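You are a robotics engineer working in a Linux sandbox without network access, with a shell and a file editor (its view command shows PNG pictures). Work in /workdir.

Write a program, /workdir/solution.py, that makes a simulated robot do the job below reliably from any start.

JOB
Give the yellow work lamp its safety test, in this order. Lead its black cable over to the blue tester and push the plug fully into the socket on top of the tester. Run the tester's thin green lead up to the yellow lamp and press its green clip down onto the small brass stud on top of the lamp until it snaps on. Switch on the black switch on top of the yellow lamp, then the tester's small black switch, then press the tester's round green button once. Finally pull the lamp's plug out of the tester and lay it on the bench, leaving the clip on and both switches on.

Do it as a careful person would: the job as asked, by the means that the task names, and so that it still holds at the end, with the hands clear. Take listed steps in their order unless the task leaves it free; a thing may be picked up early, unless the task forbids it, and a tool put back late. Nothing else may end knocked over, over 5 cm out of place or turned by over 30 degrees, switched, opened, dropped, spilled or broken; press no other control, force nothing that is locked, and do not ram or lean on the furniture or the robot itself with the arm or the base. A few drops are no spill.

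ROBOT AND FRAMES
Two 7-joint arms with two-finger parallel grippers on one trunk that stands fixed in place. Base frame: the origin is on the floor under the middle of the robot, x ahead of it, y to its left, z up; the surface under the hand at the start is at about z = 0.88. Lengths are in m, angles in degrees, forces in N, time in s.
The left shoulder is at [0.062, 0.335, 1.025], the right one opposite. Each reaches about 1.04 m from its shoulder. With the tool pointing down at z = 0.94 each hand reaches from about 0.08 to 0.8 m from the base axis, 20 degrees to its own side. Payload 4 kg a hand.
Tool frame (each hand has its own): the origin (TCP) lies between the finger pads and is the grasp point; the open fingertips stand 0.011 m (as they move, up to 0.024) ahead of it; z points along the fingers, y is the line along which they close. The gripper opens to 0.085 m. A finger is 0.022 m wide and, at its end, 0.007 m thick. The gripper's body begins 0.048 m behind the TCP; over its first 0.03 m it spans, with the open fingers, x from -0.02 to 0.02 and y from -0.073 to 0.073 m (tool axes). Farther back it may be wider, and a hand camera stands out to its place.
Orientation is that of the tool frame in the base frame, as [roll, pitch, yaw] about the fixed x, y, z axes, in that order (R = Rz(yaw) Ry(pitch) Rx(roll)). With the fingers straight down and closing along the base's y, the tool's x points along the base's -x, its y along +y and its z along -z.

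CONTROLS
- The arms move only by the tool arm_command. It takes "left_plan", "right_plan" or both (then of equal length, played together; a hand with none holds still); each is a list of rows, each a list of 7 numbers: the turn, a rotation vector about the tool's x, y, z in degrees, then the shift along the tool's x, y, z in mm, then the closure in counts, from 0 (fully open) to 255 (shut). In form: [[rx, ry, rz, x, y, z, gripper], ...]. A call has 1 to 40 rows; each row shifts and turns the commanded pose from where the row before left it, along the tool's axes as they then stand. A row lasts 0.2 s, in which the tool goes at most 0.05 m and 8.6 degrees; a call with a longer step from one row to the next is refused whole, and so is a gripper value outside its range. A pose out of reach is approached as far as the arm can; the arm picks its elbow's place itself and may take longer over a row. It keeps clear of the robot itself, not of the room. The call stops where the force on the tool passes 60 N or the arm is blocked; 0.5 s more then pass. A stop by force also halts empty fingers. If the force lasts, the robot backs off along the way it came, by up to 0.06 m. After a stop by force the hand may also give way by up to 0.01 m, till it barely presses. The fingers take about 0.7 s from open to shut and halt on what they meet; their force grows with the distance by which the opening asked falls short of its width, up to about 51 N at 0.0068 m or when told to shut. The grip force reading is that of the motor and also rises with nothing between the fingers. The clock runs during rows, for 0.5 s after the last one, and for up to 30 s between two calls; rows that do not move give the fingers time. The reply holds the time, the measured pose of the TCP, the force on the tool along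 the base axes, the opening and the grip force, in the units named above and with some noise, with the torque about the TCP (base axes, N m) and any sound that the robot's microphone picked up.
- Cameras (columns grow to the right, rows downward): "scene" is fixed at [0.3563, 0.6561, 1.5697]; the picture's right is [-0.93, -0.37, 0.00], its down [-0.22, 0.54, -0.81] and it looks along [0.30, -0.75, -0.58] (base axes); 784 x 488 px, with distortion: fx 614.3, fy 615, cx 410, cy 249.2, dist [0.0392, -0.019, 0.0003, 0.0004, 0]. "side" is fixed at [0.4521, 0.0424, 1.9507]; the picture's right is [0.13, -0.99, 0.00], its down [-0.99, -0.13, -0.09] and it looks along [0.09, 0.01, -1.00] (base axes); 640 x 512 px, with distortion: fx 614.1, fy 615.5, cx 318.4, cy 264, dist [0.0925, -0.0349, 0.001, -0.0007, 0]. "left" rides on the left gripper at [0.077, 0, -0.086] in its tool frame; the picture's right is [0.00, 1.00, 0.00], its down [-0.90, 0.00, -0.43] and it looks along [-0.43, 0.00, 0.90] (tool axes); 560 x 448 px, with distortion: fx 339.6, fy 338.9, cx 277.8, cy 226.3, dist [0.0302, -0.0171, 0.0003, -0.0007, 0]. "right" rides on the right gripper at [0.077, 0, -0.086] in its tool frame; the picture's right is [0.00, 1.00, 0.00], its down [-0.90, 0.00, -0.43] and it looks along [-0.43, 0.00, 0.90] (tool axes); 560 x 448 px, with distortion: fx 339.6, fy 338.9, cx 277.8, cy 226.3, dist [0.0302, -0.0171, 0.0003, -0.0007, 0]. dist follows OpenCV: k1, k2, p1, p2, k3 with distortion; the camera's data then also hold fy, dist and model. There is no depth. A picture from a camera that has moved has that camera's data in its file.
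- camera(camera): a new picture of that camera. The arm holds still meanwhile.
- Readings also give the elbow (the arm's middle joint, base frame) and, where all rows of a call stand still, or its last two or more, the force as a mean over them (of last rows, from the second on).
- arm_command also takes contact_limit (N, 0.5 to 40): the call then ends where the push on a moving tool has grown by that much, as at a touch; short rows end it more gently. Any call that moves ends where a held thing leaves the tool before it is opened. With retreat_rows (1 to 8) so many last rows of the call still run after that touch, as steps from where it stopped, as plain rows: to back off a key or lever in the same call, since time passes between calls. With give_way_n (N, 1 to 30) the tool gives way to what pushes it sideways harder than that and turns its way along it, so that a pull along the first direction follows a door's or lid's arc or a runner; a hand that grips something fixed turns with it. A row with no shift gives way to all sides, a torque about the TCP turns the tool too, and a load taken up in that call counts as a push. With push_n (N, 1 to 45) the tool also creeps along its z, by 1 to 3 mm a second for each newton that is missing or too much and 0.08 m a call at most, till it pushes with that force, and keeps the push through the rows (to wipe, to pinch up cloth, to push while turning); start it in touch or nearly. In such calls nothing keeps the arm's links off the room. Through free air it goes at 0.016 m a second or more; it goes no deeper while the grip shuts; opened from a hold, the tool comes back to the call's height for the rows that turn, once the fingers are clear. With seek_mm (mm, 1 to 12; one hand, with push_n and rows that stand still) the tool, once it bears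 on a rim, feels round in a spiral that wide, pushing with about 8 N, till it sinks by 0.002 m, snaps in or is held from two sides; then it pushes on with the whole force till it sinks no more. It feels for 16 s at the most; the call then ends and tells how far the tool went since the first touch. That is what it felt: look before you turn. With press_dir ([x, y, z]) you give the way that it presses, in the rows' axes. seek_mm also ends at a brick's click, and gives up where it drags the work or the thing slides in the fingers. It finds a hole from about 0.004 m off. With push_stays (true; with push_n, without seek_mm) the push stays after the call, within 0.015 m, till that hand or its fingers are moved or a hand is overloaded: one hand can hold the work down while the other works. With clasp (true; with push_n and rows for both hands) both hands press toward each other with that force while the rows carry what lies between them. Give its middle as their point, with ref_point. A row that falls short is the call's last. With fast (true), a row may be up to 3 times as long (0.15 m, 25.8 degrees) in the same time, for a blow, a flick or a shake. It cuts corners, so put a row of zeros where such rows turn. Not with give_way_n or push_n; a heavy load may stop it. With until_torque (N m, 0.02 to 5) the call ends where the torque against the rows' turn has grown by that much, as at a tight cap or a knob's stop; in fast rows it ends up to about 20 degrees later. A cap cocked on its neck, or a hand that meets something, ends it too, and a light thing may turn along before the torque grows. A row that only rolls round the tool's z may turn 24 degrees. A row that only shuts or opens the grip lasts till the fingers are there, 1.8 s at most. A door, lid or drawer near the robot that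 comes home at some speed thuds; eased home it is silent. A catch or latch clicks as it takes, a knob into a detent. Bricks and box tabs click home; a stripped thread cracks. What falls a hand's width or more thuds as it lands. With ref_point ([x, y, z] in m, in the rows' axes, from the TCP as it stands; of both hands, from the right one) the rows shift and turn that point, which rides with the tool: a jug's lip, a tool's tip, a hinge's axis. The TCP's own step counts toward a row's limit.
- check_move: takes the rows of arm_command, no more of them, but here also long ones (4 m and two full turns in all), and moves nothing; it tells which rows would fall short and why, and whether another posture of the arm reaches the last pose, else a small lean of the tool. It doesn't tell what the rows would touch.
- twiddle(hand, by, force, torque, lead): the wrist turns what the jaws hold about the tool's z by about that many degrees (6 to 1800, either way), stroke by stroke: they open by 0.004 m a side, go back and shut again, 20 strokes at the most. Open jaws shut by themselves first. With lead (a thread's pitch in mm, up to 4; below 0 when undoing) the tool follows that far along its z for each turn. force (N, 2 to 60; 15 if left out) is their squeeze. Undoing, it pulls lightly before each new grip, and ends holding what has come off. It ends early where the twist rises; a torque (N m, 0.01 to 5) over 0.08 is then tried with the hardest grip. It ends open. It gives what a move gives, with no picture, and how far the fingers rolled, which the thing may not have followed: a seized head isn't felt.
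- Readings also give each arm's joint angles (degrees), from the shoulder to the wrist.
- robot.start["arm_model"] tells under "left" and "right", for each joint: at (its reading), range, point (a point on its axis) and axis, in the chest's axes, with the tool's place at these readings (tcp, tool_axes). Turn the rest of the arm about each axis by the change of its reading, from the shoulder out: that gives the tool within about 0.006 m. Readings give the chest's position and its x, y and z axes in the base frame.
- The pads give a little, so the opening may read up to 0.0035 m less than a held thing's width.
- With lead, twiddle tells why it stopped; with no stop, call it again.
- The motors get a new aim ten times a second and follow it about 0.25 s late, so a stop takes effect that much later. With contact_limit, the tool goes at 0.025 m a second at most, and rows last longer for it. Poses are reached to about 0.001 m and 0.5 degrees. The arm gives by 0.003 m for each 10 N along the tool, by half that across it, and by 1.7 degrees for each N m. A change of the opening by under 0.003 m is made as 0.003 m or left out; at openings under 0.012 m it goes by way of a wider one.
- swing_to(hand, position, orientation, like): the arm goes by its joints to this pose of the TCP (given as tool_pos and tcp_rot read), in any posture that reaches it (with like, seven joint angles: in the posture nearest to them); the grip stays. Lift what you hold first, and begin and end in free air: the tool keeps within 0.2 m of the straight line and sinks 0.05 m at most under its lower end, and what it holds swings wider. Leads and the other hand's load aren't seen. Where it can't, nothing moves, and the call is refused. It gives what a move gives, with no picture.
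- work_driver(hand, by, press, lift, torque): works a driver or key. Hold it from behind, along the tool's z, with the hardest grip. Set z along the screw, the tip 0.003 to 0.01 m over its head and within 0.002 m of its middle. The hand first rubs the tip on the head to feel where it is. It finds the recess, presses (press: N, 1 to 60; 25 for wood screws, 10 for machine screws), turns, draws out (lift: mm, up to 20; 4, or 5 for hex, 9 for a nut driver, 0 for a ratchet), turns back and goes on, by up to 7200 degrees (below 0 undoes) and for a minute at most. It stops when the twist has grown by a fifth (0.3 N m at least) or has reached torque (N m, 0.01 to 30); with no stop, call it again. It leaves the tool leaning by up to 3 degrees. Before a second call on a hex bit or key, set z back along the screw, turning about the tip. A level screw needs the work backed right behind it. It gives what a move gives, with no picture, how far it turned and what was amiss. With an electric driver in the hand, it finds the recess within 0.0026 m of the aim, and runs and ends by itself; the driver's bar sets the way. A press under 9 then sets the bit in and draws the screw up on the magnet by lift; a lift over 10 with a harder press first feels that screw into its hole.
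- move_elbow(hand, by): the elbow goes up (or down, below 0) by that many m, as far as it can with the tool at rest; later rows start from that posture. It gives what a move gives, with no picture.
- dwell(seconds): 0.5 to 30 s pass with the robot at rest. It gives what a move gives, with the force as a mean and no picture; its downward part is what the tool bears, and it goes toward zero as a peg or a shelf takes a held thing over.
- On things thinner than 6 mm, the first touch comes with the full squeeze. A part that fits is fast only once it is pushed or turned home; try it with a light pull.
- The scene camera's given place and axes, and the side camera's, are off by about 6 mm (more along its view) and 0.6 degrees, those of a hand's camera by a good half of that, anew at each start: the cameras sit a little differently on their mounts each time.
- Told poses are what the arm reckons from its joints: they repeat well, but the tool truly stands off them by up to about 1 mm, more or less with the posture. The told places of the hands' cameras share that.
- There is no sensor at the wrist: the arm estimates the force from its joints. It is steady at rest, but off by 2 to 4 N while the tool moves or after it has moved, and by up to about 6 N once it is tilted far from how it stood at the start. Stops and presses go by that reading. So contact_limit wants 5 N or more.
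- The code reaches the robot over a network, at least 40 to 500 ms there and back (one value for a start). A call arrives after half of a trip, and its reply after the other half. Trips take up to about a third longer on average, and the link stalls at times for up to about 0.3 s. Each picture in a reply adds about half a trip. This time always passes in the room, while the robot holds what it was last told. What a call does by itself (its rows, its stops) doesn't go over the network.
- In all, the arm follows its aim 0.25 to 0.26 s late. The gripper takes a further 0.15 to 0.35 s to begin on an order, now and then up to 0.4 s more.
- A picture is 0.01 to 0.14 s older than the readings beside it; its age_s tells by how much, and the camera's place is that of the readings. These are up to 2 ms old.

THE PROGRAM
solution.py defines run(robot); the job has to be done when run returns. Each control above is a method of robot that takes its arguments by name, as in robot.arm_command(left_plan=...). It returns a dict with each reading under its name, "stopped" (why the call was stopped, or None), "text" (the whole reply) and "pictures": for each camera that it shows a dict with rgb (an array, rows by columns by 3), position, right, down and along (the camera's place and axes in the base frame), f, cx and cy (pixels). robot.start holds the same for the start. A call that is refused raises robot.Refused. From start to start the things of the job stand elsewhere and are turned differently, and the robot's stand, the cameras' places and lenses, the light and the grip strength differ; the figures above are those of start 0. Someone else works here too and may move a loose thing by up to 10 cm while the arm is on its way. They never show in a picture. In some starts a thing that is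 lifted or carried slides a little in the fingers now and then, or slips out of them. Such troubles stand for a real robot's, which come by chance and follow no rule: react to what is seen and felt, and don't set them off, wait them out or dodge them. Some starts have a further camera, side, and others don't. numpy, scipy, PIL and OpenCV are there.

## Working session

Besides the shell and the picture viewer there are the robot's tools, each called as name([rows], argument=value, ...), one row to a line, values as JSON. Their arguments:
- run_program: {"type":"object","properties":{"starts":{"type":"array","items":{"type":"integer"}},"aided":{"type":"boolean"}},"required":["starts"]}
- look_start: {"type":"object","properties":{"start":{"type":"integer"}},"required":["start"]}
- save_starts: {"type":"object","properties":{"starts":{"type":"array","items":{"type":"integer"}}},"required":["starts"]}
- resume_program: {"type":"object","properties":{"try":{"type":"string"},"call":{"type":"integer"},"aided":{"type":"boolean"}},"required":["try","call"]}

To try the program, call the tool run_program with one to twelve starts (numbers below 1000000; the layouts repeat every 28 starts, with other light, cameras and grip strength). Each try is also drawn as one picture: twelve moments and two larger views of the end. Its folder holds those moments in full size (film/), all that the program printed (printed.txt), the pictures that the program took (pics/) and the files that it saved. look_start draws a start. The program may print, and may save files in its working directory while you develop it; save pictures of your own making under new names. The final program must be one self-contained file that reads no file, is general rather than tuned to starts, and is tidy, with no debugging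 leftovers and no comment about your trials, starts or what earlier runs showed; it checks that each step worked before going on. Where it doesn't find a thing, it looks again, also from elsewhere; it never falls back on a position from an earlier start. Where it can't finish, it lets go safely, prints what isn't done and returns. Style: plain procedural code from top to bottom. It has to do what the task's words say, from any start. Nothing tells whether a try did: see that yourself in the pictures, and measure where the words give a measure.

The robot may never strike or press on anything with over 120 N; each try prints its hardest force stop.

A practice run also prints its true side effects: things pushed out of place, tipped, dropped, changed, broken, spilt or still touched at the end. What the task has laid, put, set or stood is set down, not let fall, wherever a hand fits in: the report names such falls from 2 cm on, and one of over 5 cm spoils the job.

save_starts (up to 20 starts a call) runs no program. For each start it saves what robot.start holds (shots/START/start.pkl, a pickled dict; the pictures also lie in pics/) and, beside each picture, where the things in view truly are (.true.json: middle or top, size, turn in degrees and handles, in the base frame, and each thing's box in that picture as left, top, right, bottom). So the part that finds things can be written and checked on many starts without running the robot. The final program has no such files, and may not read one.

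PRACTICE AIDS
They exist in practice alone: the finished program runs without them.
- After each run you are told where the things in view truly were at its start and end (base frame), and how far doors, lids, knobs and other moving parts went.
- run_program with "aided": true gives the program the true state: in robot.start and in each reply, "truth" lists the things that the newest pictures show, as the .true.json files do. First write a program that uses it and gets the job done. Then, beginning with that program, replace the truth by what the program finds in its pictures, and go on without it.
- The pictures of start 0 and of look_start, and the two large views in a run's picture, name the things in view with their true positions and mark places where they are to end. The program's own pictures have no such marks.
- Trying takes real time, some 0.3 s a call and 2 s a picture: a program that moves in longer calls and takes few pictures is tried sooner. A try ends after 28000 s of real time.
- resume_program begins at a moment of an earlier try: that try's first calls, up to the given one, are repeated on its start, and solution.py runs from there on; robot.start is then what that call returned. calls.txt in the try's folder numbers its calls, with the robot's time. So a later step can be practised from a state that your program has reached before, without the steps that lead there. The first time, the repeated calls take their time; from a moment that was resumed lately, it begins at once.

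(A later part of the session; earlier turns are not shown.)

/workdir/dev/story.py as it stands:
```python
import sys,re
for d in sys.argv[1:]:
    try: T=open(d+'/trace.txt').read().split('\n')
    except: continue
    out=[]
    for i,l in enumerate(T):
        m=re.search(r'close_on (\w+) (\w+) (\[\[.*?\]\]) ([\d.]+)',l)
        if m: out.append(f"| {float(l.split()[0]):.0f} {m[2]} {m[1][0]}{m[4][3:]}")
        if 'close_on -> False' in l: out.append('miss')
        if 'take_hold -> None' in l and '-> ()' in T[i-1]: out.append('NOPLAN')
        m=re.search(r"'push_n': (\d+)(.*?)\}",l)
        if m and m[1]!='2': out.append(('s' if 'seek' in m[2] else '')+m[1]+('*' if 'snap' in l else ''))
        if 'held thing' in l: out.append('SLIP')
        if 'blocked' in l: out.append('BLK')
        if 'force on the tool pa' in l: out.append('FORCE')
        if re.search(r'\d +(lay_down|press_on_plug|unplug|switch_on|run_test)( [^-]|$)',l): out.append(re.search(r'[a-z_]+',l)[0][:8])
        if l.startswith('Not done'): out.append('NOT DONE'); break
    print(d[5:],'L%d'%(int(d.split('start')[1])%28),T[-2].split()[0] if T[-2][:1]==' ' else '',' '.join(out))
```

```bash
cd /workdir && ls runs | tail -30 && cp -r dev/parts dev/parts_037 && python3 dev/story.py runs/037*172* | head -150
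```

```text
035_start122
035_start123
035_start127
035_start128
035_start131
035_start132
036_start143
036_start144
036_start150
036_start151
036_start152
036_start155
036_start159
036_start160
036_start162
036_start164
036_start166
036_start167
037_start171
037_start172
037_start174
037_start179
037_start183
037_start187
037_start188
037_start215
037_start243
037_start271
037_start299
037_start327
037_start172 L4 180.8 | 90 plug l36 s15 25 45 press_on 25 45* NOT DONE
```

```bash
cd /workdir && python3 dev/story.py runs/037* ; ls runs/037_start172 runs/037_start172/film; cat runs/037_start172/printed.txt | head -30; grep -v "pic " runs/037_start172/trace.txt | cut -c1-200 | head -150
```

```text
037_start171 L3 156.3 | 93 plug r36 25 45 press_on 25* NOT DONE
037_start172 L4 180.8 | 90 plug l36 s15 25 45 press_on 25 45* NOT DONE
037_start174 L6 135.9 | 86 plug l40 s15 25 45* BLK NOT DONE
037_start179 L11 144.3 | 87 plug r36 25 45* NOT DONE
037_start183 L15 219.7 | 82 plug l36 lay_down | 163 plug r36 25 45* NOT DONE
037_start187 L19 246.8 | 60 plug l36 lay_down | 195 plug r36 25 45* NOT DONE
037_start188 L20 171.1 | 86 plug l40 s15 25 45 BLK press_on 25 45 press_on 25 45* NOT DONE
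037_start215 L19 279.9 | 64 plug l36 lay_down | 213 plug r36 25 45* NOT DONE
037_start243 L19 256.9 | 60 plug l36 lay_down | 187 plug r36 s15 25 45* NOT DONE
037_start271 L19 278.7 | 60 plug l36 lay_down | 175 plug l36 miss | 208 plug r36 25 45 press_on 25 45* NOT DONE
037_start299 L19 200.6 | 58 plug l36 miss | 116 plug l40 25 45 BLK press_on 25 45* NOT DONE
037_start327 L19 275.6 | 81 plug l36 lay_down | 217 plug l36 25 45 BLK NOT DONE
runs/037_start172:
calls.txt
film
film.png
pics
printed.txt
solution.py
trace.txt
views.pkl

runs/037_start172/film:
00_0s.png
01_18s.png
02_26s.png
03_44s.png
04_62s.png
05_76s.png
06_98s.png
07_114s.png
08_134s.png
09_154s.png
10_173s.png
11_181s.png
Done: find the tester and the lamp
Done: plug the lamp into the tester
Not done: snap the clip onto the stud
Not done: switch the lamp on
Not done: switch the tester on
Not done: press the test button
Not done: unplug the lamp and lay the plug on the bench
Not done: see that the clip and both switches are still on
   8.2  #1 swing L 0  [419.6, 360.2, 1269.6] [-179.9, -35.2, -0.1] q [-6, -16, 2, 89, -4, 72, 8] F [0.1, -1.8, 0.1] w 0.0851 
   9.8  #2 arm_c R 4  [374.0, -336.3, 1198.7] [180.0, 0.1, 179.8] q [107, -25, 70, 79, 25, 108, 150] F [-0.5, 0.7, -0.7] w 0.0851 
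  17.9  #3 swing R 0  [419.8, -359.9, 1270.4] [179.9, -34.9, -0.1] q [-7, -16, 2, 88, -4, 73, 8] F [-0.8, 0.2, -0.2] w 0.0851 
  17.9  survey 0.000
  22.1    #6 arm_c LR 12  [449.9, 229.7, 1189.9] [-179.8, -15.2, 79.9] q [3, 18, -35, 64, 25, 107, -111] F [0.4, -1.3, 1.6] w 0.0851 
  26.2    #9 arm_c LR 12  [450.4, 199.9, 1210.3] [-179.8, -9.9, 0.0] q [-17, 13, -52, 68, 16, 96, -30] F [-1.8, -0.5, 0.0] w 0.0851 
  29.1    #12 arm_c LR 6  [500.2, 190.1, 1250.4] [179.9, -34.6, -29.7] q [-41, -2, -48, 80, -15, 69, 23] F [-0.3, 1.0, 0.6] w 0.0851 
  31.9    #15 arm_c LR 5  [449.8, 249.9, 1270.3] [179.9, -52.0, -10.1] q [-44, -27, -25, 103, -39, 57, 35] F [3.8, -1.4, 0.7] w 0.0851 
  34.3    #18 arm_c LR 4  [420.3, 360.0, 1270.2] [179.9, -35.3, 0.0] q [-53, -18, -24, 88, -24, 77, 27] F [0.8, -2.0, -0.9] w 0.0851 
  34.3    find_lamp (v4,v5,v7..10)
  34.3      likely_places (v4,v5,v7..10) yellow (1.045) -> ([[610.0, 165.0, 1045.0] [0.0, 0.0, 0.0]])
  34.3      fit (v7,v8,v10..8) [[610.0, 165.0, 880.0] [0.0, 0.0, 0.0]] (25,16,12..7) -> ([[613.1, 165.8, 880.0] [-0.0, 0.0, 6.5]],0.900)
  34.3      stud_evidence (v7,v8,v10..8) [[613.1, 165.8, 880.0] [0.0, -0.0, -173.5]] -> 0.6
  34.3      stud_evidence (v7,v8,v10..8) [[613.1, 165.8, 880.0] [-0.0, 0.0, 6.5]] -> -0.15814772
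  34.3    find_lamp -> True
  34.3    likely_places (v4,v5,v7..10) red (1.045) -> ([[605.0, 445.0, 1045.0] [0.0, 0.0, 90.0]])
  34.3  survey -> None cpu 2.7
  34.3  find_tester
  34.3    likely_places (v4,v5,v7..10) blue (0.940) -> ([[550.0, -70.0, 940.0] [0.0, 0.0, 90.0]])
  34.3    fit (v7,v8,v10..8) [[550.0, -138.5, 880.0] [0.0, 0.0, 0.0]] -> ([[549.0, -154.5, 880.1] [0.0, -0.0, -0.1]],0.688)
  34.3  find_tester -> True
  34.3  likely_places (v4,v5,v7..10) green [0.896, 0.956, 1.07] -> ([[471.7, 172.3, 896.0] [0.0, 0.0, 0.0]]) cpu 1.6
Done: find the tester and the lamp
  34.3  find_loose plug
  34.3    likely_places (v4,v5,v7..10) black [0.898, 0.911, 0.96, 0.989] -> ([[755.0, 45.0, 898.0] [0.0, 0.0, 0.0]],[[665.0, 125.0, 911.0] [0.0, 0.0, 0.0]],[[615.0, -230.0, 898.0] [0.0, 0.0, 0.0]]..4)
  44.3    #19 arm_c L 16  [712.9, 56.5, 1034.7] [-179.9, -20.2, -14.8] q [13, 46, -31, 47, 29, 72, -21] F [-0.3, 0.0, 0.8] w 0.0851 
  44.3    travel left [[713.0, 56.2, 1035.8] [180.0, -20.0, -15.0]] None -> True cpu 0.5
  48.1    #21 arm_c L 10  [662.5, -8.3, 995.6] [-179.9, -50.0, 29.7] q [49, 48, 0, 63, 54, 68, -100] F [2.2, -0.6, 1.0] w 0.0851 
  48.1    travel left [[662.8, -8.2, 995.6] [180.0, -50.0, 30.0]] None -> True
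  48.1    socket_is_filled (v20,v22) -> False
  48.1    likely_places (v20,v22) black [0.898, 0.911, 0.96, 0.989] -> ([[755.0, 55.0, 911.0] [0.0, 0.0, 0.0]],[[650.0, 110.0, 960.0] [0.0, 0.0, 0.0]],[[660.0, 35.0, 911.0] [0.0, 0.0, 0.0]])
  48.1    pose_in (v20,v22) plug [0.755, 0.055, 0.911] -> ([[751.9, 47.1, 911.1] [-0.1, 0.6, 172.3]],0.847)
  48.1    best_find plug (v20,v22) [0.755, 0.045, 0.898] -> ([[751.9, 47.1, 911.1] [-0.1, 0.6, 172.3]],0.847) cpu 0.6
  48.1    map_cable left plug (v20,v22)
  48.1      WINDING 57
  48.1      cable_near (v20,v22) [0.752, 0.047, 0.911] -> arr(763, 3)
  48.1    map_cable -> None cpu 0.6
  48.1  find_loose -> True cpu 3.2
  48.1  take_hold plug (([[549.6, -147.4, 989.1] [-0.0, -0.0, 89.9]],0),([[549.6, -147.4, 989.1] [0.0, 0.0, -90.1]],4))
  48.1    nudge plug
  52.9      #23 swing R 0  [419.9, -360.0, 1270.4] [180.0, -34.9, -0.2] q [-9, -16, 0, 88, -5, 73, 9] F [0.7, 0.5, -0.5] w 0.0851 
  54.9      #24 arm_c L 4  [688.5, -15.5, 959.1] [179.9, -40.1, 30.1] q [42, 53, -5, 53, 46, 70, -90] F [1.0, -0.8, 1.5] w 0.0 
  54.9      travel left [[688.2, -15.6, 959.8] [180.0, -40.0, 30.0]] -> True
  61.7      #25 arm_c L 30 {'contact_limit': 10} [758.6, 74.8, 920.9] [179.9, -40.1, 30.1] q [32, 54, -5, 57, 48, 59, -86] F [0.1, -3.0, 1.3] w 0.0 
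  63.5      #26 arm_c L 5  [729.7, 57.7, 959.6] [179.9, -40.1, 30.1] q [34, 50, -6, 58, 47, 63, -86] F [0.2, -1.4, 0.2] w 0.0 
  63.5    nudge -> None cpu 0.6
  63.5  take_hold -> None cpu 0.6
  63.5  find_loose plug
  65.4    #27 arm_c L 4  [687.1, 30.2, 1038.9] [179.8, -30.0, 15.1] q [28, 42, -16, 56, 38, 68, -63] F [2.5, -1.8, -0.1] w 0.0851 
  65.4    travel left [[687.5, 29.9, 1039.2] [180.0, -30.0, 15.0]] None -> True
  68.4    #29 arm_c L 7  [646.5, -13.9, 988.2] [179.9, -60.0, 30.0] q [55, 50, 3, 70, 64, 69, -113] F [2.7, 0.4, 1.7] w 0.0851 
  68.4    travel left [[646.4, -13.8, 988.7] [180.0, -60.0, 30.0]] None -> True
  68.4    socket_is_filled (v28,v30) -> False
  68.4    likely_places (v28,v30) black [0.898, 0.911, 0.96, 0.989] -> ([[790.0, 120.0, 911.0] [0.0, 0.0, 0.0]],[[640.0, 65.0, 989.0] [0.0, 0.0, 0.0]],[[670.0, 125.0, 911.0] [0.0, 0.0, 0.0]])
  68.4    pose_in (v28,v30) plug [0.79, 0.12, 0.911] -> ([[784.1, 112.8, 910.8] [-2.1, -1.7, -171.1]],0.823)
  68.4    best_find plug (v28,v30) [0.752, 0.047, 0.911] -> ([[784.1, 112.8, 910.8] [-2.1, -1.7, -171.1]],0.823) cpu 0.6
  72.8    #31 arm_c L 11  [740.2, 112.5, 1048.1] [-179.8, -20.1, -0.1] q [13, 47, -24, 40, 27, 77, -29] F [0.5, -1.8, 1.2] w 0.0851 
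  72.8    travel left [[740.7, 112.8, 1048.6] [180.0, -20.0, 0.0]] None -> True
  76.2    #33 arm_c L 8  [692.3, 59.4, 1008.1] [179.8, -50.2, 30.4] q [46, 43, 8, 70, 50, 59, -96] F [2.1, -0.7, 2.1] w 0.0851 
  76.2    travel left [[691.9, 59.6, 1008.4] [180.0, -50.0, 30.0]] None -> True
  76.2    socket_is_filled (v32,v34) -> False
  76.2    likely_places (v32,v34) black [0.898, 0.911, 0.96, 0.989] -> ([[790.0, 115.0, 898.0] [0.0, 0.0, 0.0]],[[655.0, 60.0, 911.0] [0.0, 0.0, 0.0]],[[685.0, 135.0, 911.0] [0.0, 0.0, 0.0]])
  76.2    pose_in (v32,v34) plug [0.79, 0.115, 0.898] -> ([[783.9, 112.8, 911.0] [-2.3, 2.7, -171.3]],0.834)
  76.2    best_find plug (v32,v34) [0.784, 0.113, 0.911] -> ([[783.9, 112.8, 911.0] [-2.3, 2.7, -171.3]],0.834) cpu 0.7
  76.2    map_cable left plug (v32,v34)
  76.2      WINDING 64
  76.2      cable_near (v32,v34) [0.784, 0.113, 0.911] -> arr(955, 3)
  76.2    map_cable -> None cpu 0.6
  76.2  find_loose -> True cpu 3.3
  76.2  take_hold plug (([[549.6, -147.4, 989.1] [-0.0, -0.0, 89.9]],0),([[549.6, -147.4, 989.1] [0.0, 0.0, -90.1]],4))
  76.2    plan_carry plug (([[549.6, -147.4, 989.1] [-0.0, -0.0, 89.9]],0),([[549.6, -147.4, 989.1] [0.0, 0.0, -90.1]],4)) -> ((left,[[-0.0, -1.8, 12.8] [180.0, -40.0, 90.0]],0.036),(left,[[-0.0, -10.
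  86.6    #35 arm_c L 19  [775.6, 147.1, 966.9] [-176.6, -37.6, -83.3] q [-14, 70, -69, 34, 28, 76, 66] F [0.2, -1.4, -0.8] w 0.0 
  89.7    #36 move_ L 0  [775.7, 147.1, 966.9] [-176.7, -37.5, -83.2] q [-11, 65, -48, 34, 7, 75, 73] F [0.3, -0.5, -0.8] w 0.0 
  89.7    travel left [[776.1, 146.9, 967.3] [-176.6, -37.7, -83.4]] -> True
  89.7    close_on left plug [[-0.0, -1.8, 12.8] [180.0, -40.0, 90.0]] 0.036
  89.7      fit (v37) [[783.9, 112.8, 911.0] [-2.3, 2.7, -171.3]] (14,8,5..5) -> ([[784.0, 112.6, 911.1] [-2.2, 2.6, -171.4]],0.814)
  89.7      spread_cable left plug [[783.3, 113.7, 924.0] [-176.7, -37.8, -83.4]] 0.036
  91.9        #38 arm_c L 5 {'contact_limit': 6} [778.0, 137.0, 953.2] [-176.6, -37.5, -83.2] q [-10, 66, -47, 35, 7, 73, 73] F [0.9, 0.4, 0.2] w 0.0 
  93.8        #39 arm_c L 1  [778.7, 136.8, 953.7] [-176.5, -37.5, -83.7] q [-10, 66, -47, 34, 7, 74, 74] F [1.4, 0.5, -1.1] w 0.0585 
  93.8      spread_cable -> None
  96.4      #40 arm_c L 9 {'contact_limit': 12} [783.5, 114.8, 923.7] [-176.6, -37.6, -83.6] q [-8, 68, -46, 35, 8, 70, 74] F [1.3, 0.3, 1.2] w 0.0585 
  98.4      #41 arm_c L 1  [783.4, 114.7, 924.9] [-176.5, -37.6, -83.6] q [-8, 68, -47, 35, 8, 70, 74] F [1.9, 0.0, 3.5] w 0.0364 
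  98.4    close_on -> True
  98.4  take_hold -> left cpu 4.1
  98.4  insert_plug left
  98.4    best_goal left plug (([[549.6, -147.4, 989.1] [-0.0, -0.0, 89.9]],0),([[549.6, -147.4, 989.1] [0.0, 0.0, -90.1]],4),([[389.7, -37.2, 897.8] [0.0, -90.0, 0.0]],31.442)..242) -> [[549.6, -147.
 103.0    #42 arm_c L 6  [778.8, 131.8, 971.0] [-176.5, -37.6, -83.7] q [-9, 66, -47, 32, 7, 76, 73] F [1.2, -0.6, -2.4] w 0.0361 
 103.0    lead_round_lamp left [[549.6, -147.4, 989.1] [-0.0, -0.0, 89.9]]
 103.0    lead_round_lamp -> None
 103.0    bring_in_low left [[549.6, -147.4, 989.1] [0.0, 0.0, -90.1]]
 108.2      #43 arm_c L 20  [547.7, -36.4, 1014.3] [-179.5, -40.1, -0.6] q [58, 27, 10, 92, 40, 42, -76] F [4.4, 0.2, -2.3] w 0.0361 
 108.2      travel left [[547.9, -37.4, 1014.0] [-180.0, -40.0, -0.1]] [[-0.009, 0.0, 0.014, 0.028]] -> True
 108.2      check_hold left plug (v44)
 108.2        fit (v44) [[547.7, -36.4, 1014.3] [-179.5, -40.1, -0.6]] (10,6,3..4) -> ([[549.3, -35.9, 1013.5] [-179.3, -41.1, -0.8]],0.658)
 108.2        fit (v44) [[547.7, -36.4, 1014.3] [-179.5, -40.1, -0.6]] -> ([[548.4, -36.0, 1013.4] [-179.3, -47.8, -0.9]],0.704)
 108.2      check_hold -> True
 113.9      #45 arm_c L 13 {'contact_limit': 15} [553.7, -119.4, 1020.5] [-178.3, -38.4, 0.9] q [61, 37, 8, 71, 34, 56, -73] F [2.4, 2.2, -0.2] w 0.0361 ['stopped in row 12 (left hand): the force on t
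 116.0      #46 arm_c L 4  [545.5, -149.1, 1044.8] [179.9, -39.3, -0.1] q [62, 37, 7, 67, 34, 58, -71] F [1.8, 0.0, -1.0] w 0.0361 
 116.0      travel left [[546.2, -148.0, 1044.8] [179.9, -39.1, 0.1]] [[-0.009, -0.001, 0.016, 0.028]] -> True
 116.0    bring_in_low -> True cpu 0.9
 120.8    #47 arm_c R 17  [575.7, -249.6, 1123.8] [-179.5, -49.9, 104.3] q [-10, 42, 10, 51, -51, 113, 114] F [-1.4, 0.3, 0.1] w 0.0851 
 120.8    travel right [[575.8, -249.0, 1124.4] [180.0, -50.0, 105.0]] None -> True
 120.8    check_hold left plug (v49,v48)
 120.8      fit (v49,v48) [[545.4, -149.2, 1045.1] [179.8, -39.3, -0.1]] (10,6,3..4) -> ([[545.3, -149.0, 1044.4] [179.9, -40.6, -0.3]],0.672)
 120.8      fit (v49,v48) [[545.4, -149.2, 1045.1] [179.8, -39.3, -0.1]] -> ([[544.6, -149.2, 1044.4] [179.8, -45.1, -0.4]],0.748)
 120.8    check_hold -> True
 123.1    #50 arm_c L 3  [545.3, -149.8, 1028.5] [179.9, -38.1, -0.1] q [62, 38, 6, 68, 33, 57, -71] F [-0.5, 0.1, 0.3] w 0.0361 
 124.3    #51 arm_c L 2  [546.0, -148.7, 1027.8] [179.7, -37.7, 0.4] q [61, 38, 6, 67, 33, 57, -71] F [-1.0, 0.4, -0.7] w 0.0361 
 124.3    push_plug_home left
 126.8      #52 arm_c L 15 {'contact_limit': 8} [546.2, -148.4, 1019.6] [179.7, -37.7, 0.4] q [61, 38, 6, 68, 33, 56, -72] F [-1.3, -0.4, 2.6] w 0.0361 ['stopped in row 8 (left hand): the force on the
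 134.5      #53 arm_c L 7 {'push_n': 15, 'seek_mm': 6} [543.9, -144.7, 1013.7] [179.3, -36.9, 0.6] q [61, 38, 6, 70, 32, 55, -72] F [1.3, -1.1, 2.9] w 0.0361 ['the left tool went since the first touch
 136.7      #54 arm_c L 7 {'push_n': 25} [543.7, -144.2, 1012.8] [178.7, -37.5, 0.8] q [61, 38, 7, 71, 33, 54, -73] F [-3.0, 4.1, 23.7] w 0.0361 
 138.9      #55 arm_c L 7 {'push_n': 45} [545.7, -144.4, 1000.8] [178.1, -38.4, 1.3] q [62, 38, 8, 73, 34, 51, -75] F [-3.2, 5.7, 39.7] w 0.0361 
 141.1      #56 arm_c L 7  [545.7, -144.5, 1000.7] [178.2, -38.7, 1.2] q [62, 38, 8, 73, 34, 51, -76] F [-4.5, 6.6, 45.7] w 0.0361 
 142.9      #57 arm_c L 5 {'push_n': 2} [546.4, -144.8, 1000.9] [178.9, -37.5, 0.9] q [62, 39, 7, 72, 33, 52, -74] F [3.9, -0.5, 3.8] w 0.0361 
 145.1      #58 arm_c L 1  [546.4, -144.8, 1001.0] [179.0, -37.5, 0.8] q [62, 39, 7, 72, 33, 52, -74] F [1.3, -0.4, 1.9] w 0.0529 
 147.0      #59 arm_c L 6  [518.2, -144.6, 1048.8] [179.3, -37.0, 0.5] q [63, 35, 6, 69, 32, 59, -72] F [3.0, 0.9, -2.8] w 0.0529 
 147.0    push_plug_home -> True
 147.0  insert_plug -> True cpu 4.2
 147.0  WINDING -101
 147.0  fit (v60,v61) [[549.6, -144.3, 986.5] [-0.2, -0.7, -90.1]] (16,10,6..5) -> ([[550.4, -144.8, 986.5] [0.7, -3.5, -90.0]],0.509)
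 147.0  press_on_plug
 153.7    #62 arm_c L 17  [421.0, 358.8, 1271.0] [-179.9, -34.6, -0.3] q [25, -18, 20, 88, 9, 74, -4] F [0.3, 0.4, 1.5] w 0.0529 
 153.7    travel left [[420.0, 360.0, 1270.0] [180.0, -35.0, 0.0]] -> True cpu 0.7
 156.2    #63 swing L 0  [420.3, 359.7, 1270.0] [179.8, -35.2, -0.1] q [-7, -16, 2, 89, -5, 72, 9] F [0.1, -0.4, 0.1] w 0.0529 
 160.3    #64 arm_c R 15  [550.2, -144.9, 1072.8] [179.7, 0.2, 14.5] q [38, 32, 33, 62, -16, 91, 6] F [-0.9, -0.3, 0.5] w 0.0 
 161.7    #65 move_ R 0  [550.3, -144.6, 1072.9] [179.7, 0.2, 14.6] q [34, 31, 26, 62, -13, 90, 3] F [-0.1, 0.3, 0.7] w 0.0 
 161.7    travel right [[550.2, -144.0, 1073.8] [180.0, 0.0, 15.0]] -> True
 163.3    #66 arm_c R 4  [550.2, -145.0, 1032.8] [179.7, 0.2, 14.6] q [35, 32, 26, 68, -13, 83, 4] F [0.0, 1.0, -0.4] w 0.0 
 165.3    #67 arm_c R 12 {'contact_limit': 10} [550.6, -145.3, 1026.6] [179.7, 0.2, 14.6] q [35, 32, 25, 69, -13, 82, 4] F [1.0, -1.0, 0.5] w 0.0 ['stopped in row 6 (right hand): the force on the tool
 167.5    #68 arm_c R 7 {'push_n': 25} [550.3, -145.5, 1026.5] [179.9, -0.3, 14.6] q [34, 31, 25, 70, -13, 81, 4] F [-3.4, -2.2, 26.3] w 0.0 
 169.7    #69 arm_c R 7 {'push_n': 45} [550.3, -145.8, 1024.6] [179.9, -0.6, 14.6] q [34, 31, 25, 70, -13, 81, 4] F [-7.1, -4.0, 45.2] w 0.0 ['heard: snap']
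 171.4    #70 arm_c R 5 {'push_n': 2} [550.3, -145.4, 1024.8] [179.7, 0.1, 14.5] q [34, 32, 25, 70, -12, 82, 3] F [1.9, -1.9, 3.4] w 0.0 
 173.2    #71 arm_c R 5  [550.6, -144.8, 1093.6] [179.7, 0.2, 14.6] q [33, 31, 24, 58, -12, 94, 2] F [0.6, 0.4, -1.3] w 0.0 
 173.2  press_on_plug -> None cpu 1.2
 173.2  WINDING -101
 173.2  socket_is_filled (v72,v73) -> True
Done: plug the lamp into the tester
Not done: snap the clip onto the stud
Not done: switch the lamp on
Not done: switch the tester on
Not done: press the test button
Not done: unplug the lamp and lay the plug on the bench
Not done: see that the clip and both switches are still on
 178.2  #75 arm_c R 10  [421.3, -359.8, 1268.8] [-179.9, -34.8, -0.1] q [26, -18, 20, 89, 9, 73, -5] F [0.8, 0.4, 0.8] w 0.0 
 178.2  travel right [[420.0, -360.0, 1270.0] [180.0, -35.0, 0.0]] -> True
 180.8  #76 swing R 0  [419.5, -359.6, 1270.1] [-179.9, -34.8, -0.1] q [-7, -16, 2, 88, -5, 73, 9] F [-0.4, 0.2, 0.9] w 0.0 
```

```bash
cd /workdir && cat dev/parts/70_carry*
```

```text
# ---------------------------------------------------------------- picking up and carrying

# The openings that the jaws read on the plug: its sides, its ends, its neck, and from its top to the tips of its pins.
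SIDES, ENDS, NECK, PINS = 0.0363, 0.0402, 0.0102, 0.044

# The same across and along the clip, and on its lead.
BARREL, LENGTH, LEAD = 0.0217, 0.0345, 0.003

# Grips that are only good for moving a thing to a better place on the bench.
MAKESHIFT = (NECK, PINS, LENGTH, LEAD)

# How much wider than a thing the jaws open.
SPARE = 0.022

# Balls that cover a thing, in its own frame.
BULK = {"plug": np.array([[0, 0, -0.004, 0.028]]), "clip": np.array([[0, 0, -0.004, 0.013], [0, 0, 0.006, 0.013]])}


def grip_pose(middle, around, lean, depth, width):
    """A tool pose from above a thing, closing along its y turned by around; the fingertips pass middle by depth."""
    rotation = turn(UP, around) @ turn((0, 1, 0), -lean) @ np.diag([1.0, -1.0, -1.0])
    return backed(frame(rotation, middle), tip_reach(width) - depth)


def depth_for(lean, room=0.0112):
    """How far leaning fingertips may pass a thing's middle and still keep off what is this far under it."""
    return (room - 0.011 * abs(math.sin(math.radians(lean)))) / math.cos(math.radians(lean))


def last_pose(name):
    """How a thing lies, or how it lay before it was picked up."""
    return known[name] if name in known else known["taken from"]


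def grips_on_lying_clip():
    """Grips that close level, across the clip and along it; beside the black cable they are shallow, to miss it."""
    clip, across, along = last_pose("clip"), [], []
    beside_cable = (np.linalg.norm(known["cable"] - clip[:3, 3], axis=1) < 0.025).any()
    upward, rooms = bearing(clip[2, :3]), (0.0035,) if beside_cable else (0.0085, 0.0065)
    lying = frame(turn(UP, upward) @ turn((0, 1, 0), 90))
    for side, room, slant in itertools.product((-1, 1), rooms, range(-30, 51, 10)):
        around, depth, shallow = upward + 90 + 90 * side, depth_for(slant, room), (0.0085 - room) / 0.002
        middle = (0, 0, min(0.006, 0.008 - slant / 1e4))
        across.append((grip_pose(middle, around, side * (90 - slant), depth, BARREL), shallow + (side < 0)))
        along.append((lying @ grip_pose((0, 0, 0), 90 * side, slant, depth, LENGTH), 6 + shallow + (slant / 30) ** 2))
    return {BARREL: across, LENGTH: along}


def grips_on_lead():
    """Grips on the clip's lead, with the fingertips down to what the clip rests on."""
    clip, lead, grips = last_pose("clip"), known["lead"], []
    for index, back, lean in itertools.product((3, 4, 5), (0, 180), range(-30, 31, 10)):
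        spot = (*lead[index, :2], clip[2, 3] - resting_height(clip))
        pose = grip_pose(spot, bearing(lead[index + 1] - lead[index - 1]) + back, lean, depth_for(lean, -0.0005), LEAD)
        grips.append((inverse(clip) @ pose, 2 * (index + 1) + (lean / 20) ** 2))
    return grips


def grips_on_lying_plug():
    """Grips that close level on the plug's top and on the tips of its pins."""
    plug, grips = last_pose("plug"), []
    middle = plug[:3, 3] - 0.008 * level(bearing(plug[:3, 2]))
    for side, askew, lean in itertools.product((-90, 90), (0, -20, 20), range(-60, 61, 10)):
        pose = grip_pose(middle, bearing(plug[:3, 2]) + side + askew, lean, depth_for(lean, 0.012), PINS)
        grips.append((inverse(plug) @ pose, 7 + (lean / 40) ** 2 + abs(askew) / 5))
    return grips


def resting_height(clip):
    """How high the middle of the clip is over what it stands or lies on."""
    return 0.017 if clip[2, 2] > 0.5 else 0.011


def grips_for(name):
    """For each width that a thing may be held by: tool poses in its own frame, each with a cost."""
    leans = range(-70, 71, 10)
    if name == "clip" and last_pose(name)[2, 2] < 0.5:
        return {**grips_on_lying_clip(), LEAD: grips_on_lead()}
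    if name == "clip":
        return {BARREL: [(grip_pose((0, 0, 0.006), around, lean, depth_for(lean), BARREL), ((lean - 15) / 50) ** 2)
                         for around in range(0, 360, 20) for lean in leans], LEAD: grips_on_lead()}
    grips = {SIDES: [(grip_pose((0, along, 0), around, lean, depth_for(lean), SIDES),
                      ((lean - 15) / 50) ** 2 + 150 * abs(along))
                     for along in (0, -0.011, 0.009) for around in (90, 270) for lean in leans],
             ENDS: [(grip_pose((0, 0, 0), around, side * lean, -0.0075, ENDS), 4 + (lean / 60) ** 2)
                    for around in (0, 180) for side in (-1, 1) for lean in range(40, 141, 10)]}
    if not plug_in_socket():
        necks = [frame(turn((0, 1, 0), roll), (0, -0.035, 0.001)) for roll in range(0, 360, 15)]
        grips[NECK] = [(neck @ grip_pose((0, 0, 0), around, side * lean, 0.006, NECK), 6 + (lean / 40) ** 2)
                       for neck in necks for around, side in ((90, 1), (270, -1)) for lean in (0, 20, 40)]
    if abs(last_pose(name)[2, 2]) < 0.6:
        grips[PINS] = grips_on_lying_plug()
    return grips


def load_of(name, hold):
    return np.c_[placed(hold, BULK[name][:, :3]), BULK[name][:, 3]]


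def cost_of_working(hand, name, poses, width):
    """A cost for gripping or letting go at these tool poses; off the bench, that goes with a hard push or pull."""
    at_work, drawn_back = (awkwardness(hand, tools, width, None, (name, "other arm"))
                           for tools in (shifted(poses, 0.002 * UP), backed(poses, 0.055)))
    return 0.7 * at_work + 0.5 * drawn_back + effort(hand, poses) * (poses[:, 2, 3] > BENCH_Z + 0.1)


def cost_of_placing(hand, name, goals, grips, width):
    """A cost for each of the goals, which are poses of the thing with their own costs, and each of the grips."""
    places = np.array([goal @ grips for goal, _ in goals])
    costs = cost_of_working(hand, name, places.reshape(-1, 4, 4), width + SPARE / 2).reshape(len(goals), -1)
    return costs + [[cost] for _, cost in goals]


def turned_from(start, goals):
    """The goals, dearer by the turn from start, which twists the thing's cable."""
    return [(goal, cost + (turn_between(goal, start) / 120) ** 2) for goal, cost in goals]


def wrist_heading(hand, poses):
    """How tool poses are turned about the upright, counted the way round that the wrist's range allows."""
    arm = bearing(backed(poses, WRIST_TO_TCP)[..., :3, 3] - shoulder(hand))
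    heading = np.degrees(np.arctan2(poses[..., 1, 0] + poses[..., 0, 1], poses[..., 0, 0] - poses[..., 1, 1]))
    return arm + wrapped(heading - arm)


def sweep_round_lamp(start, goal):
    """The angle by which the plug goes round the lamp from start to goal, the way that winds the cable less round it.

    Between the lamp and the wall there has to be room for the hand.
    """
    lamp = known["lamp"]
    back, first, last = (bearing(way) for way in (lamp[:3, 1], (start - lamp)[:3, 3], (goal - lamp)[:3, 3]))
    wound, short = wrapped(first - back), wrapped(last - first)

    def cost(sweep):
        cramped = room_at(lamp[:3, 3] + 0.11 * level(first + sweep / 2), boxes_of("wall")) < 0.1
        return abs(wound + sweep) + abs(sweep) + 1000 * cramped

    return short if abs(short) < 110 else min(short, short - math.copysign(360, short), key=cost)


def cost_of_coiling(hand, name, goals, grips):
    """For each of the goals and grips, a cost for a coil of cable round the plug, which tends to get under it."""
    if name != "plug":
        return 0.0
    start, ends = last_pose(name), np.array([goal for goal, _ in goals])
    spins = wrist_heading(hand, ends[:, None] @ grips) - wrist_heading(hand, start @ grips)
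    windings = known["winding"] + np.array([[sweep_round_lamp(start, end)] for end in ends]) - spins
    return (np.maximum(np.abs(windings) - 130, 0) / 37) ** 2 + (np.maximum(np.abs(spins) - 180, 0) / 60) ** 2


def cable_in_jaws(pose, width):
    """A cost for the cable that the fingers would meet on their way to this pose, and more if it runs across them."""
    x, y, z = placed(inverse(pose), known["cable"]).T
    near = (np.abs(x) < 0.025) & (np.abs(y) < width / 2 + 0.009) & (z > -0.1) & (z < 0.026)
    if near.sum() < 5:
        return 0.0
    course = np.linalg.eigh(np.cov(x[near], y[near]))[1][:, -1]
    return math.sqrt(np.clip((0.016 - np.abs(x[near])) / 0.008, 0, 1).sum()) * (0.3 + course[0] ** 2)


def cost_of_picking(hand, name, poses, width):
    """A cost for gripping a thing at these tool poses; the socket takes a pull that needs the wrist near the body."""
    costs = cost_of_working(hand, name, poses, width + SPARE)
    for index in np.flatnonzero(np.isfinite(costs)):
        costs[index] += cable_in_jaws(poses[index], width + SPARE)
    for tried_hand, tried in known["tried"]:
        alike = (distance_between(poses, tried) < 0.02) * np.clip(1.5 - turn_between(poses, tried) / 22, 0, 2)
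        costs += alike * (2.5 if tried_hand == hand else 0.5)
    if name == "plug" and plug_in_socket():
        wrists = backed(poses, WRIST_TO_TCP)[:, :2, 3]
        costs += ((np.linalg.norm(wrists - shoulder(hand)[:2], axis=1) - 0.44) / 0.04) ** 2
    return costs


def plan_carry(name, goals):
    """Ways to take a thing to one of the goals or else to a better place on the bench, the best first.

    Each is a hand, the tool's pose in the thing's frame and the width held.
    """
    plans, halts = [], stopovers(name, goals)
    for hand, (width, choices) in itertools.product(HANDS, grips_for(name).items()):
        grips = np.array([grip for grip, _ in choices])
        costs = cost_of_picking(hand, name, known[name] @ grips, width) + [cost for _, cost in choices]
        usable, onward = np.argsort(costs)[:np.isfinite(costs).sum()], np.full(len(grips), np.inf)
        for ends, some in (([] if width in MAKESHIFT else goals, usable[:150]), (halts, usable[:16])):
            if ends and len(some):
                placing = cost_of_placing(hand, name, turned_from(known[name], ends), grips[some], width)
                placing += cost_of_coiling(hand, name, ends, grips[some])
                onward[some] = np.minimum(onward[some], placing.min(axis=0))
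        plans += [(cost, hand, grip, width) for cost, grip in zip(costs + onward, grips) if np.isfinite(cost)]
    return [plan[1:] for plan in sorted(plans, key=lambda plan: plan[0])]


def best_goal(hand, name, goals):
    """The goal that suits the way in which the hand holds the thing, or None."""
    grip = inverse(known["hold"])[None]
    costs = cost_of_placing(hand, name, turned_from(held_pose(hand), goals), grip, known["grip width"])
    costs += cost_of_coiling(hand, name, goals, grip)
    return goals[np.argmin(costs)][0] if np.isfinite(costs.min()) else None


def cost_of_going_on(name, poses, goals):
    """For each of these poses on the bench, a cost for the best way to take the thing from there to a goal."""
    best = np.full(len(poses), 80.0)
    for hand, (width, choices) in itertools.product(HANDS, grips_for(name).items()):
        if width not in MAKESHIFT:
            grips = np.array([grip for grip, _ in choices])
            costs = cost_of_placing(hand, name, goals, grips, width).min(axis=0) + [cost for _, cost in choices]
            for index in np.argsort(costs)[:min(14, np.isfinite(costs).sum())]:
                best = np.minimum(best, costs[index] + cost_of_working(hand, name, poses @ grips[index], width + SPARE))
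    return best


def bench_goals(name, onward):
    """Poses on free parts of the bench round the tester, each with a cost that includes the way to any onward goals.

    The plug stands on its pins or lies on its side, best between tester and wall. The clip stands or lies as it did,
    on the robot's side, where its lead does not cross the black cable.
    """
    if name == "plug":
        stances = [(turn((0, 1, 0), roll), PLUG_HALF[0], 0 if onward else 8) for roll in (-90, 90)]
        stances.append((np.eye(3), 0.031, 0))
        spots = [(x, y, 8 * math.hypot(x - 0.16, y - 0.15) + 25 * max(0, -x))
                 for x in (-0.16, -0.05, 0.04, 0.15, 0.2) for y in (0.11, 0.17, 0.23, 0.29)]
    else:
        stances = [(last_pose(name)[:3, :3], resting_height(last_pose(name)), 0)]
        spots = [(x, y, 15 * math.hypot(x + 0.13, y - 0.3))
                 for x in (-0.17, -0.13, -0.08) for y in (0.1, 0.18, 0.27, 0.32, 0.38)]
    poses, costs = [], []
    for (x, y, spot_cost), (stance, height, cost) in itertools.product(spots, stances):
        spot = placed(known["tester"], (x, y, height))
        room = room_at(spot, obstacles(("bench", name)))
        cost += spot_cost + 20 * max(0, 0.08 - room)
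        for yaw in range(0, 360, 45) if room > 0.045 else ():
            poses.append(frame(turn(UP, yaw) @ stance, spot))
            costs.append(cost + (name == "plug") * (wrapped(yaw - 135) / 120) ** 2)
    if onward and poses:
        costs = costs + 0.4 * cost_of_going_on(name, np.array(poses), onward)
    return list(zip(poses, costs))


def stopovers(name, goals):
    """The poses on the bench, dearer by the new grip that they take, and the more so the more there have been."""
    surcharge = (20 if name == "plug" else 35) + 5 * known["laid down"].count(name)
    return [(pose, cost + surcharge) for pose, cost in bench_goals(name, goals)]


def holds(hand):
    """Whether the jaws are shut on the thing last gripped."""
    return known["holder"] == hand and opening(hand) > 0.6 * known["grip width"]


def let_go(hand, width):
    """Opens the fingers and draws them back."""
    known["holder"] = None
    set_fingers(hand, width)
    forget_strain(hand)
    move(hand, backed(aim(hand), 0.02), shifted(backed(aim(hand), 0.045), 0.015 * UP), pace=0.015)


def spread_cable(hand, name, pose, width):
    """Opens shut fingers just short of the thing, which pushes strands of cable out of their way to this pose."""
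    tips = np.array([(x, y, tip_reach(0)) for x in np.linspace(-0.011, 0.011, 7) for y in (-0.007, 0.007)])
    stops = [backed(pose, back) for back in np.arange(0.055, 0.0, -0.001)]
    free = list(itertools.takewhile(lambda stop: room_at(placed(stop, tips), boxes_of(name)).min() > 0.001, stops))
    if free:
        move(hand, free[-1], pace=0.005, contact_limit=6)
    set_fingers(hand, width + SPARE)


def close_on(hand, name, grip, width):
    """From just above the thing, places it once more and grips it; tells whether it is held well enough.

    With the cable caught too, the grip is not firm; that will do to move a plug out of a place where grips failed.
    """
    view, in_socket = take_picture(hand), name == "plug" and plug_in_socket()
    if width != LEAD and not (in_socket and socket_is_filled([view])):
        pose, share = fit([view], SHAPES[name], known[name], (0.002, 0.002, 0.001, 1, 1, 2), (14, 8, 5, 3, 2))
        if share < 0.3:
            return False
        sunk = BENCH_Z + resting_height(pose) - pose[2, 3] if name == "clip" else 0.0
        known[name] = shifted(pose, max(sunk, 0.0) * UP)
    pose, way = known[name] @ grip, [backed(known[name] @ grip, 0.035)]
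    if opening(hand) < width:
        spread_cable(hand, name, pose, width)
        way = []
    if not move(hand, *way, pose, pace=0.005, contact_limit=12) or off_aim(hand):
        let_go(hand, width + SPARE)
        return False
    set_fingers(hand, 0)
    excess = opening(hand) - width
    fits = abs(excess) < (0.0017 if name == "plug" else 0.0021)
    may_be_loose = width in (NECK, PINS) or name == "plug" and not in_socket and known["tried"]
    if not (fits or may_be_loose and -0.004 < excess < 0.012):
        let_go(hand, width + SPARE)
        return False
    firm = fits and width not in MAKESHIFT
    known.update({"holder": hand, "hold": inverse(grip), "held": name, "firm": firm, "grip width": opening(hand)})
    known["taken from"] = known.pop(name)
    return True


def nudge(name):
    """Pushes a thing that lies too awkwardly for any grip toward more room, with shut fingertips."""
    middle = np.r_[known[name][:2, 3], max(known[name][2, 3] - 0.008, BENCH_Z + 0.012)]
    hand, strokes, costs = nearer_hand(middle), [], []
    for way, heading, tilt in itertools.product(range(0, 360, 30), range(-90, 91, 30), (0, 20, 40)):
        touch = backed(tool_pose(middle, heading, tilt), tip_reach(0))
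        strokes.append([shifted(touch, along * level(way)) for along in (-0.045, 0.0, 0.04)])
        room = room_at(middle + 0.07 * level(way), obstacles(("bench", name)))
        costs.append(100 * max(0, 0.1 - room) + level(way)[0] + known["random"].uniform())
    park(other_hand(hand))
    for poses, leave_out in zip(np.swapaxes(strokes, 0, 1), ((), (name,), (name,))):
        costs = costs + awkwardness(hand, poses, 0.0, None, leave_out) / 3
    stroke = strokes[np.argmin(costs)]
    want_fingers(hand, 0)
    if np.isfinite(costs.min()) and travel(hand, backed(stroke[0], 0.05)):
        move(hand, *stroke, pace=0.005, contact_limit=10)
        move(hand, backed(aim(hand), 0.05), pace=0.015)


def take_hold(name, goals):
    """Grips the plug or the clip, fit for one of the goals or else for the bench; gives the hand, or None."""
    in_socket, plans = name == "plug" and plug_in_socket(), plan_carry(name, goals)
    if not plans and not in_socket:
        nudge(name)
    for hand, grip, width in plans[:4]:
        pose = known[name] @ grip
        comes_shut = width not in (NECK, LEAD) and (in_socket or cable_in_jaws(pose, width + SPARE) > 0)
        want_fingers(hand, 0 if comes_shut else width + SPARE)
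        if distance_between(aim(other_hand(hand)), pose) < 0.35:
            park(other_hand(hand))
        arrived = travel(hand, backed(pose, 0.055))
        if arrived and in_socket:
            swing_elbow_in(hand)
        if arrived and close_on(hand, name, grip, width):
            return hand
        known["tried"].append((hand, pose))
        if arrived:
            break
    return None


def lift(hand):
    """Lifts what was just gripped back the way the fingers came; tells whether it came along."""
    out = shifted(backed(aim(hand), 0.03), 0.004 * UP)
    return move(hand, out, shifted(out, 0.02 * UP), pace=0.012) and holds(hand)


def check_hold(hand, name, views):
    """Measures how the thing sits in the fingers, from views of this very moment; tells whether it has stayed put.

    It can only slide along the pads.
    """
    colour, parts, floor = SHAPES[name]
    shape, tool = (colour, [placed(known["hold"], part) for part in parts], floor), measured(hand)
    pose, share = fit(views, shape, tool, (0.001, 0.0003, 0.001, 0.3, 1.5, 0.3), (10, 6, 3, 2))
    slid, slid_share = fit(views, shape, tool, (0.004, 0.0005, 0.004, 0.5, 4, 0.5), (30, 20, 12, 6, 3, 2))
    has_slid = slid_share > share + 0.15
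    if max(share, slid_share) > 0.3:
        known["hold"] = inverse(tool) @ (slid if has_slid else pose) @ known["hold"]
    return share > 0.3 and not has_slid


def check_hold_from_aside(hand, name):
    """Measures how the thing sits in the fingers with the help of the other hand's camera."""
    closing = measured(hand)[:3, 1]
    side = look_at(other_hand(hand), held_pose(hand)[:3, 3], 0.24, lambda ways: 4 * (1 - np.abs(ways @ closing)))
    check_hold(hand, name, [view for view in (take_picture(hand), side) if view])


def held_pose(hand):
    return measured(hand) @ known["hold"]


def carry(hand, name, goal):
    """Takes the held thing to a pose, keeping it low; tells whether it is there and still held."""
    def height(route):
        return 3 * max(0, route[:, 2, 3].max() - max(route[-1, 2, 3], aim(hand)[2, 3]))

    tool, load = goal @ inverse(known["hold"]), load_of(name, known["hold"])
    return travel(hand, tool, load, pace=0.025, extra_cost=height) and holds(hand)


def carry_over(hand, name, goals):
    """Takes the held thing just over the best of the goals that there is a way to; gives that goal, or None."""
    for _ in range(4):
        goal = best_goal(hand, name, goals) if goals and holds(hand) else None
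        if goal is None or carry(hand, name, shifted(goal, 0.02 * UP)):
            return goal
        goals = [(pose, cost) for pose, cost in goals
                 if distance_between(pose, goal) > 0.01 or turn_between(pose, goal) > 50]
    return None


def lead_round_lamp(hand, goal):
    """Where the lamp is in the way, takes the plug low past it."""
    lamp, here = known["lamp"], held_pose(hand)
    start, sweep = bearing((here - lamp)[:3, 3]), sweep_round_lamp(here, goal)
    if abs(sweep) >= 110:
        halfway = np.array([frame(pose[:3, :3], lamp[:3, 3] + reach * level(start + sweep / 2) + rise * UP)
                            for pose in between(here, goal, (0, 0.25, 0.5, 0.75, 1))
                            for reach in (0.11, 0.14, 0.17) for rise in (0.09, 0.13)])
        costs = awkwardness(hand, halfway @ inverse(known["hold"]), opening(hand), load_of("plug", known["hold"]))
        costs += 5 * halfway[:, 2, 3] + turn_between(halfway, here) / 200
        if np.isfinite(costs.min()):
            carry(hand, "plug", halfway[np.argmin(costs)])


def lay_down(hand, name, onward=()):
    """Sets the held thing down on the bench, handy for any onward goals, or failing that right below, and lets go."""
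    if holds(hand):
        carry_over(hand, name, bench_goals(name, onward))
    if holds(hand):
        move(hand, shifted(aim(hand), (BENCH_Z + 0.005 - held_pose(hand)[2, 3]) * UP), pace=0.003, contact_limit=6)
    if holds(hand):
        known[name] = held_pose(hand)
        known["laid down"].append(name)
    let_go(hand, known["grip width"] + SPARE)
    travel(hand, shifted(backed(aim(hand), 0.03), 0.03 * UP), pace=0.02)


def put_away(hand, name, goals):
    """After a try that failed: lays down what is still held, handy for the next try, and looks over the bench anew."""
    lay_down(hand, name, goals)
    survey()
```

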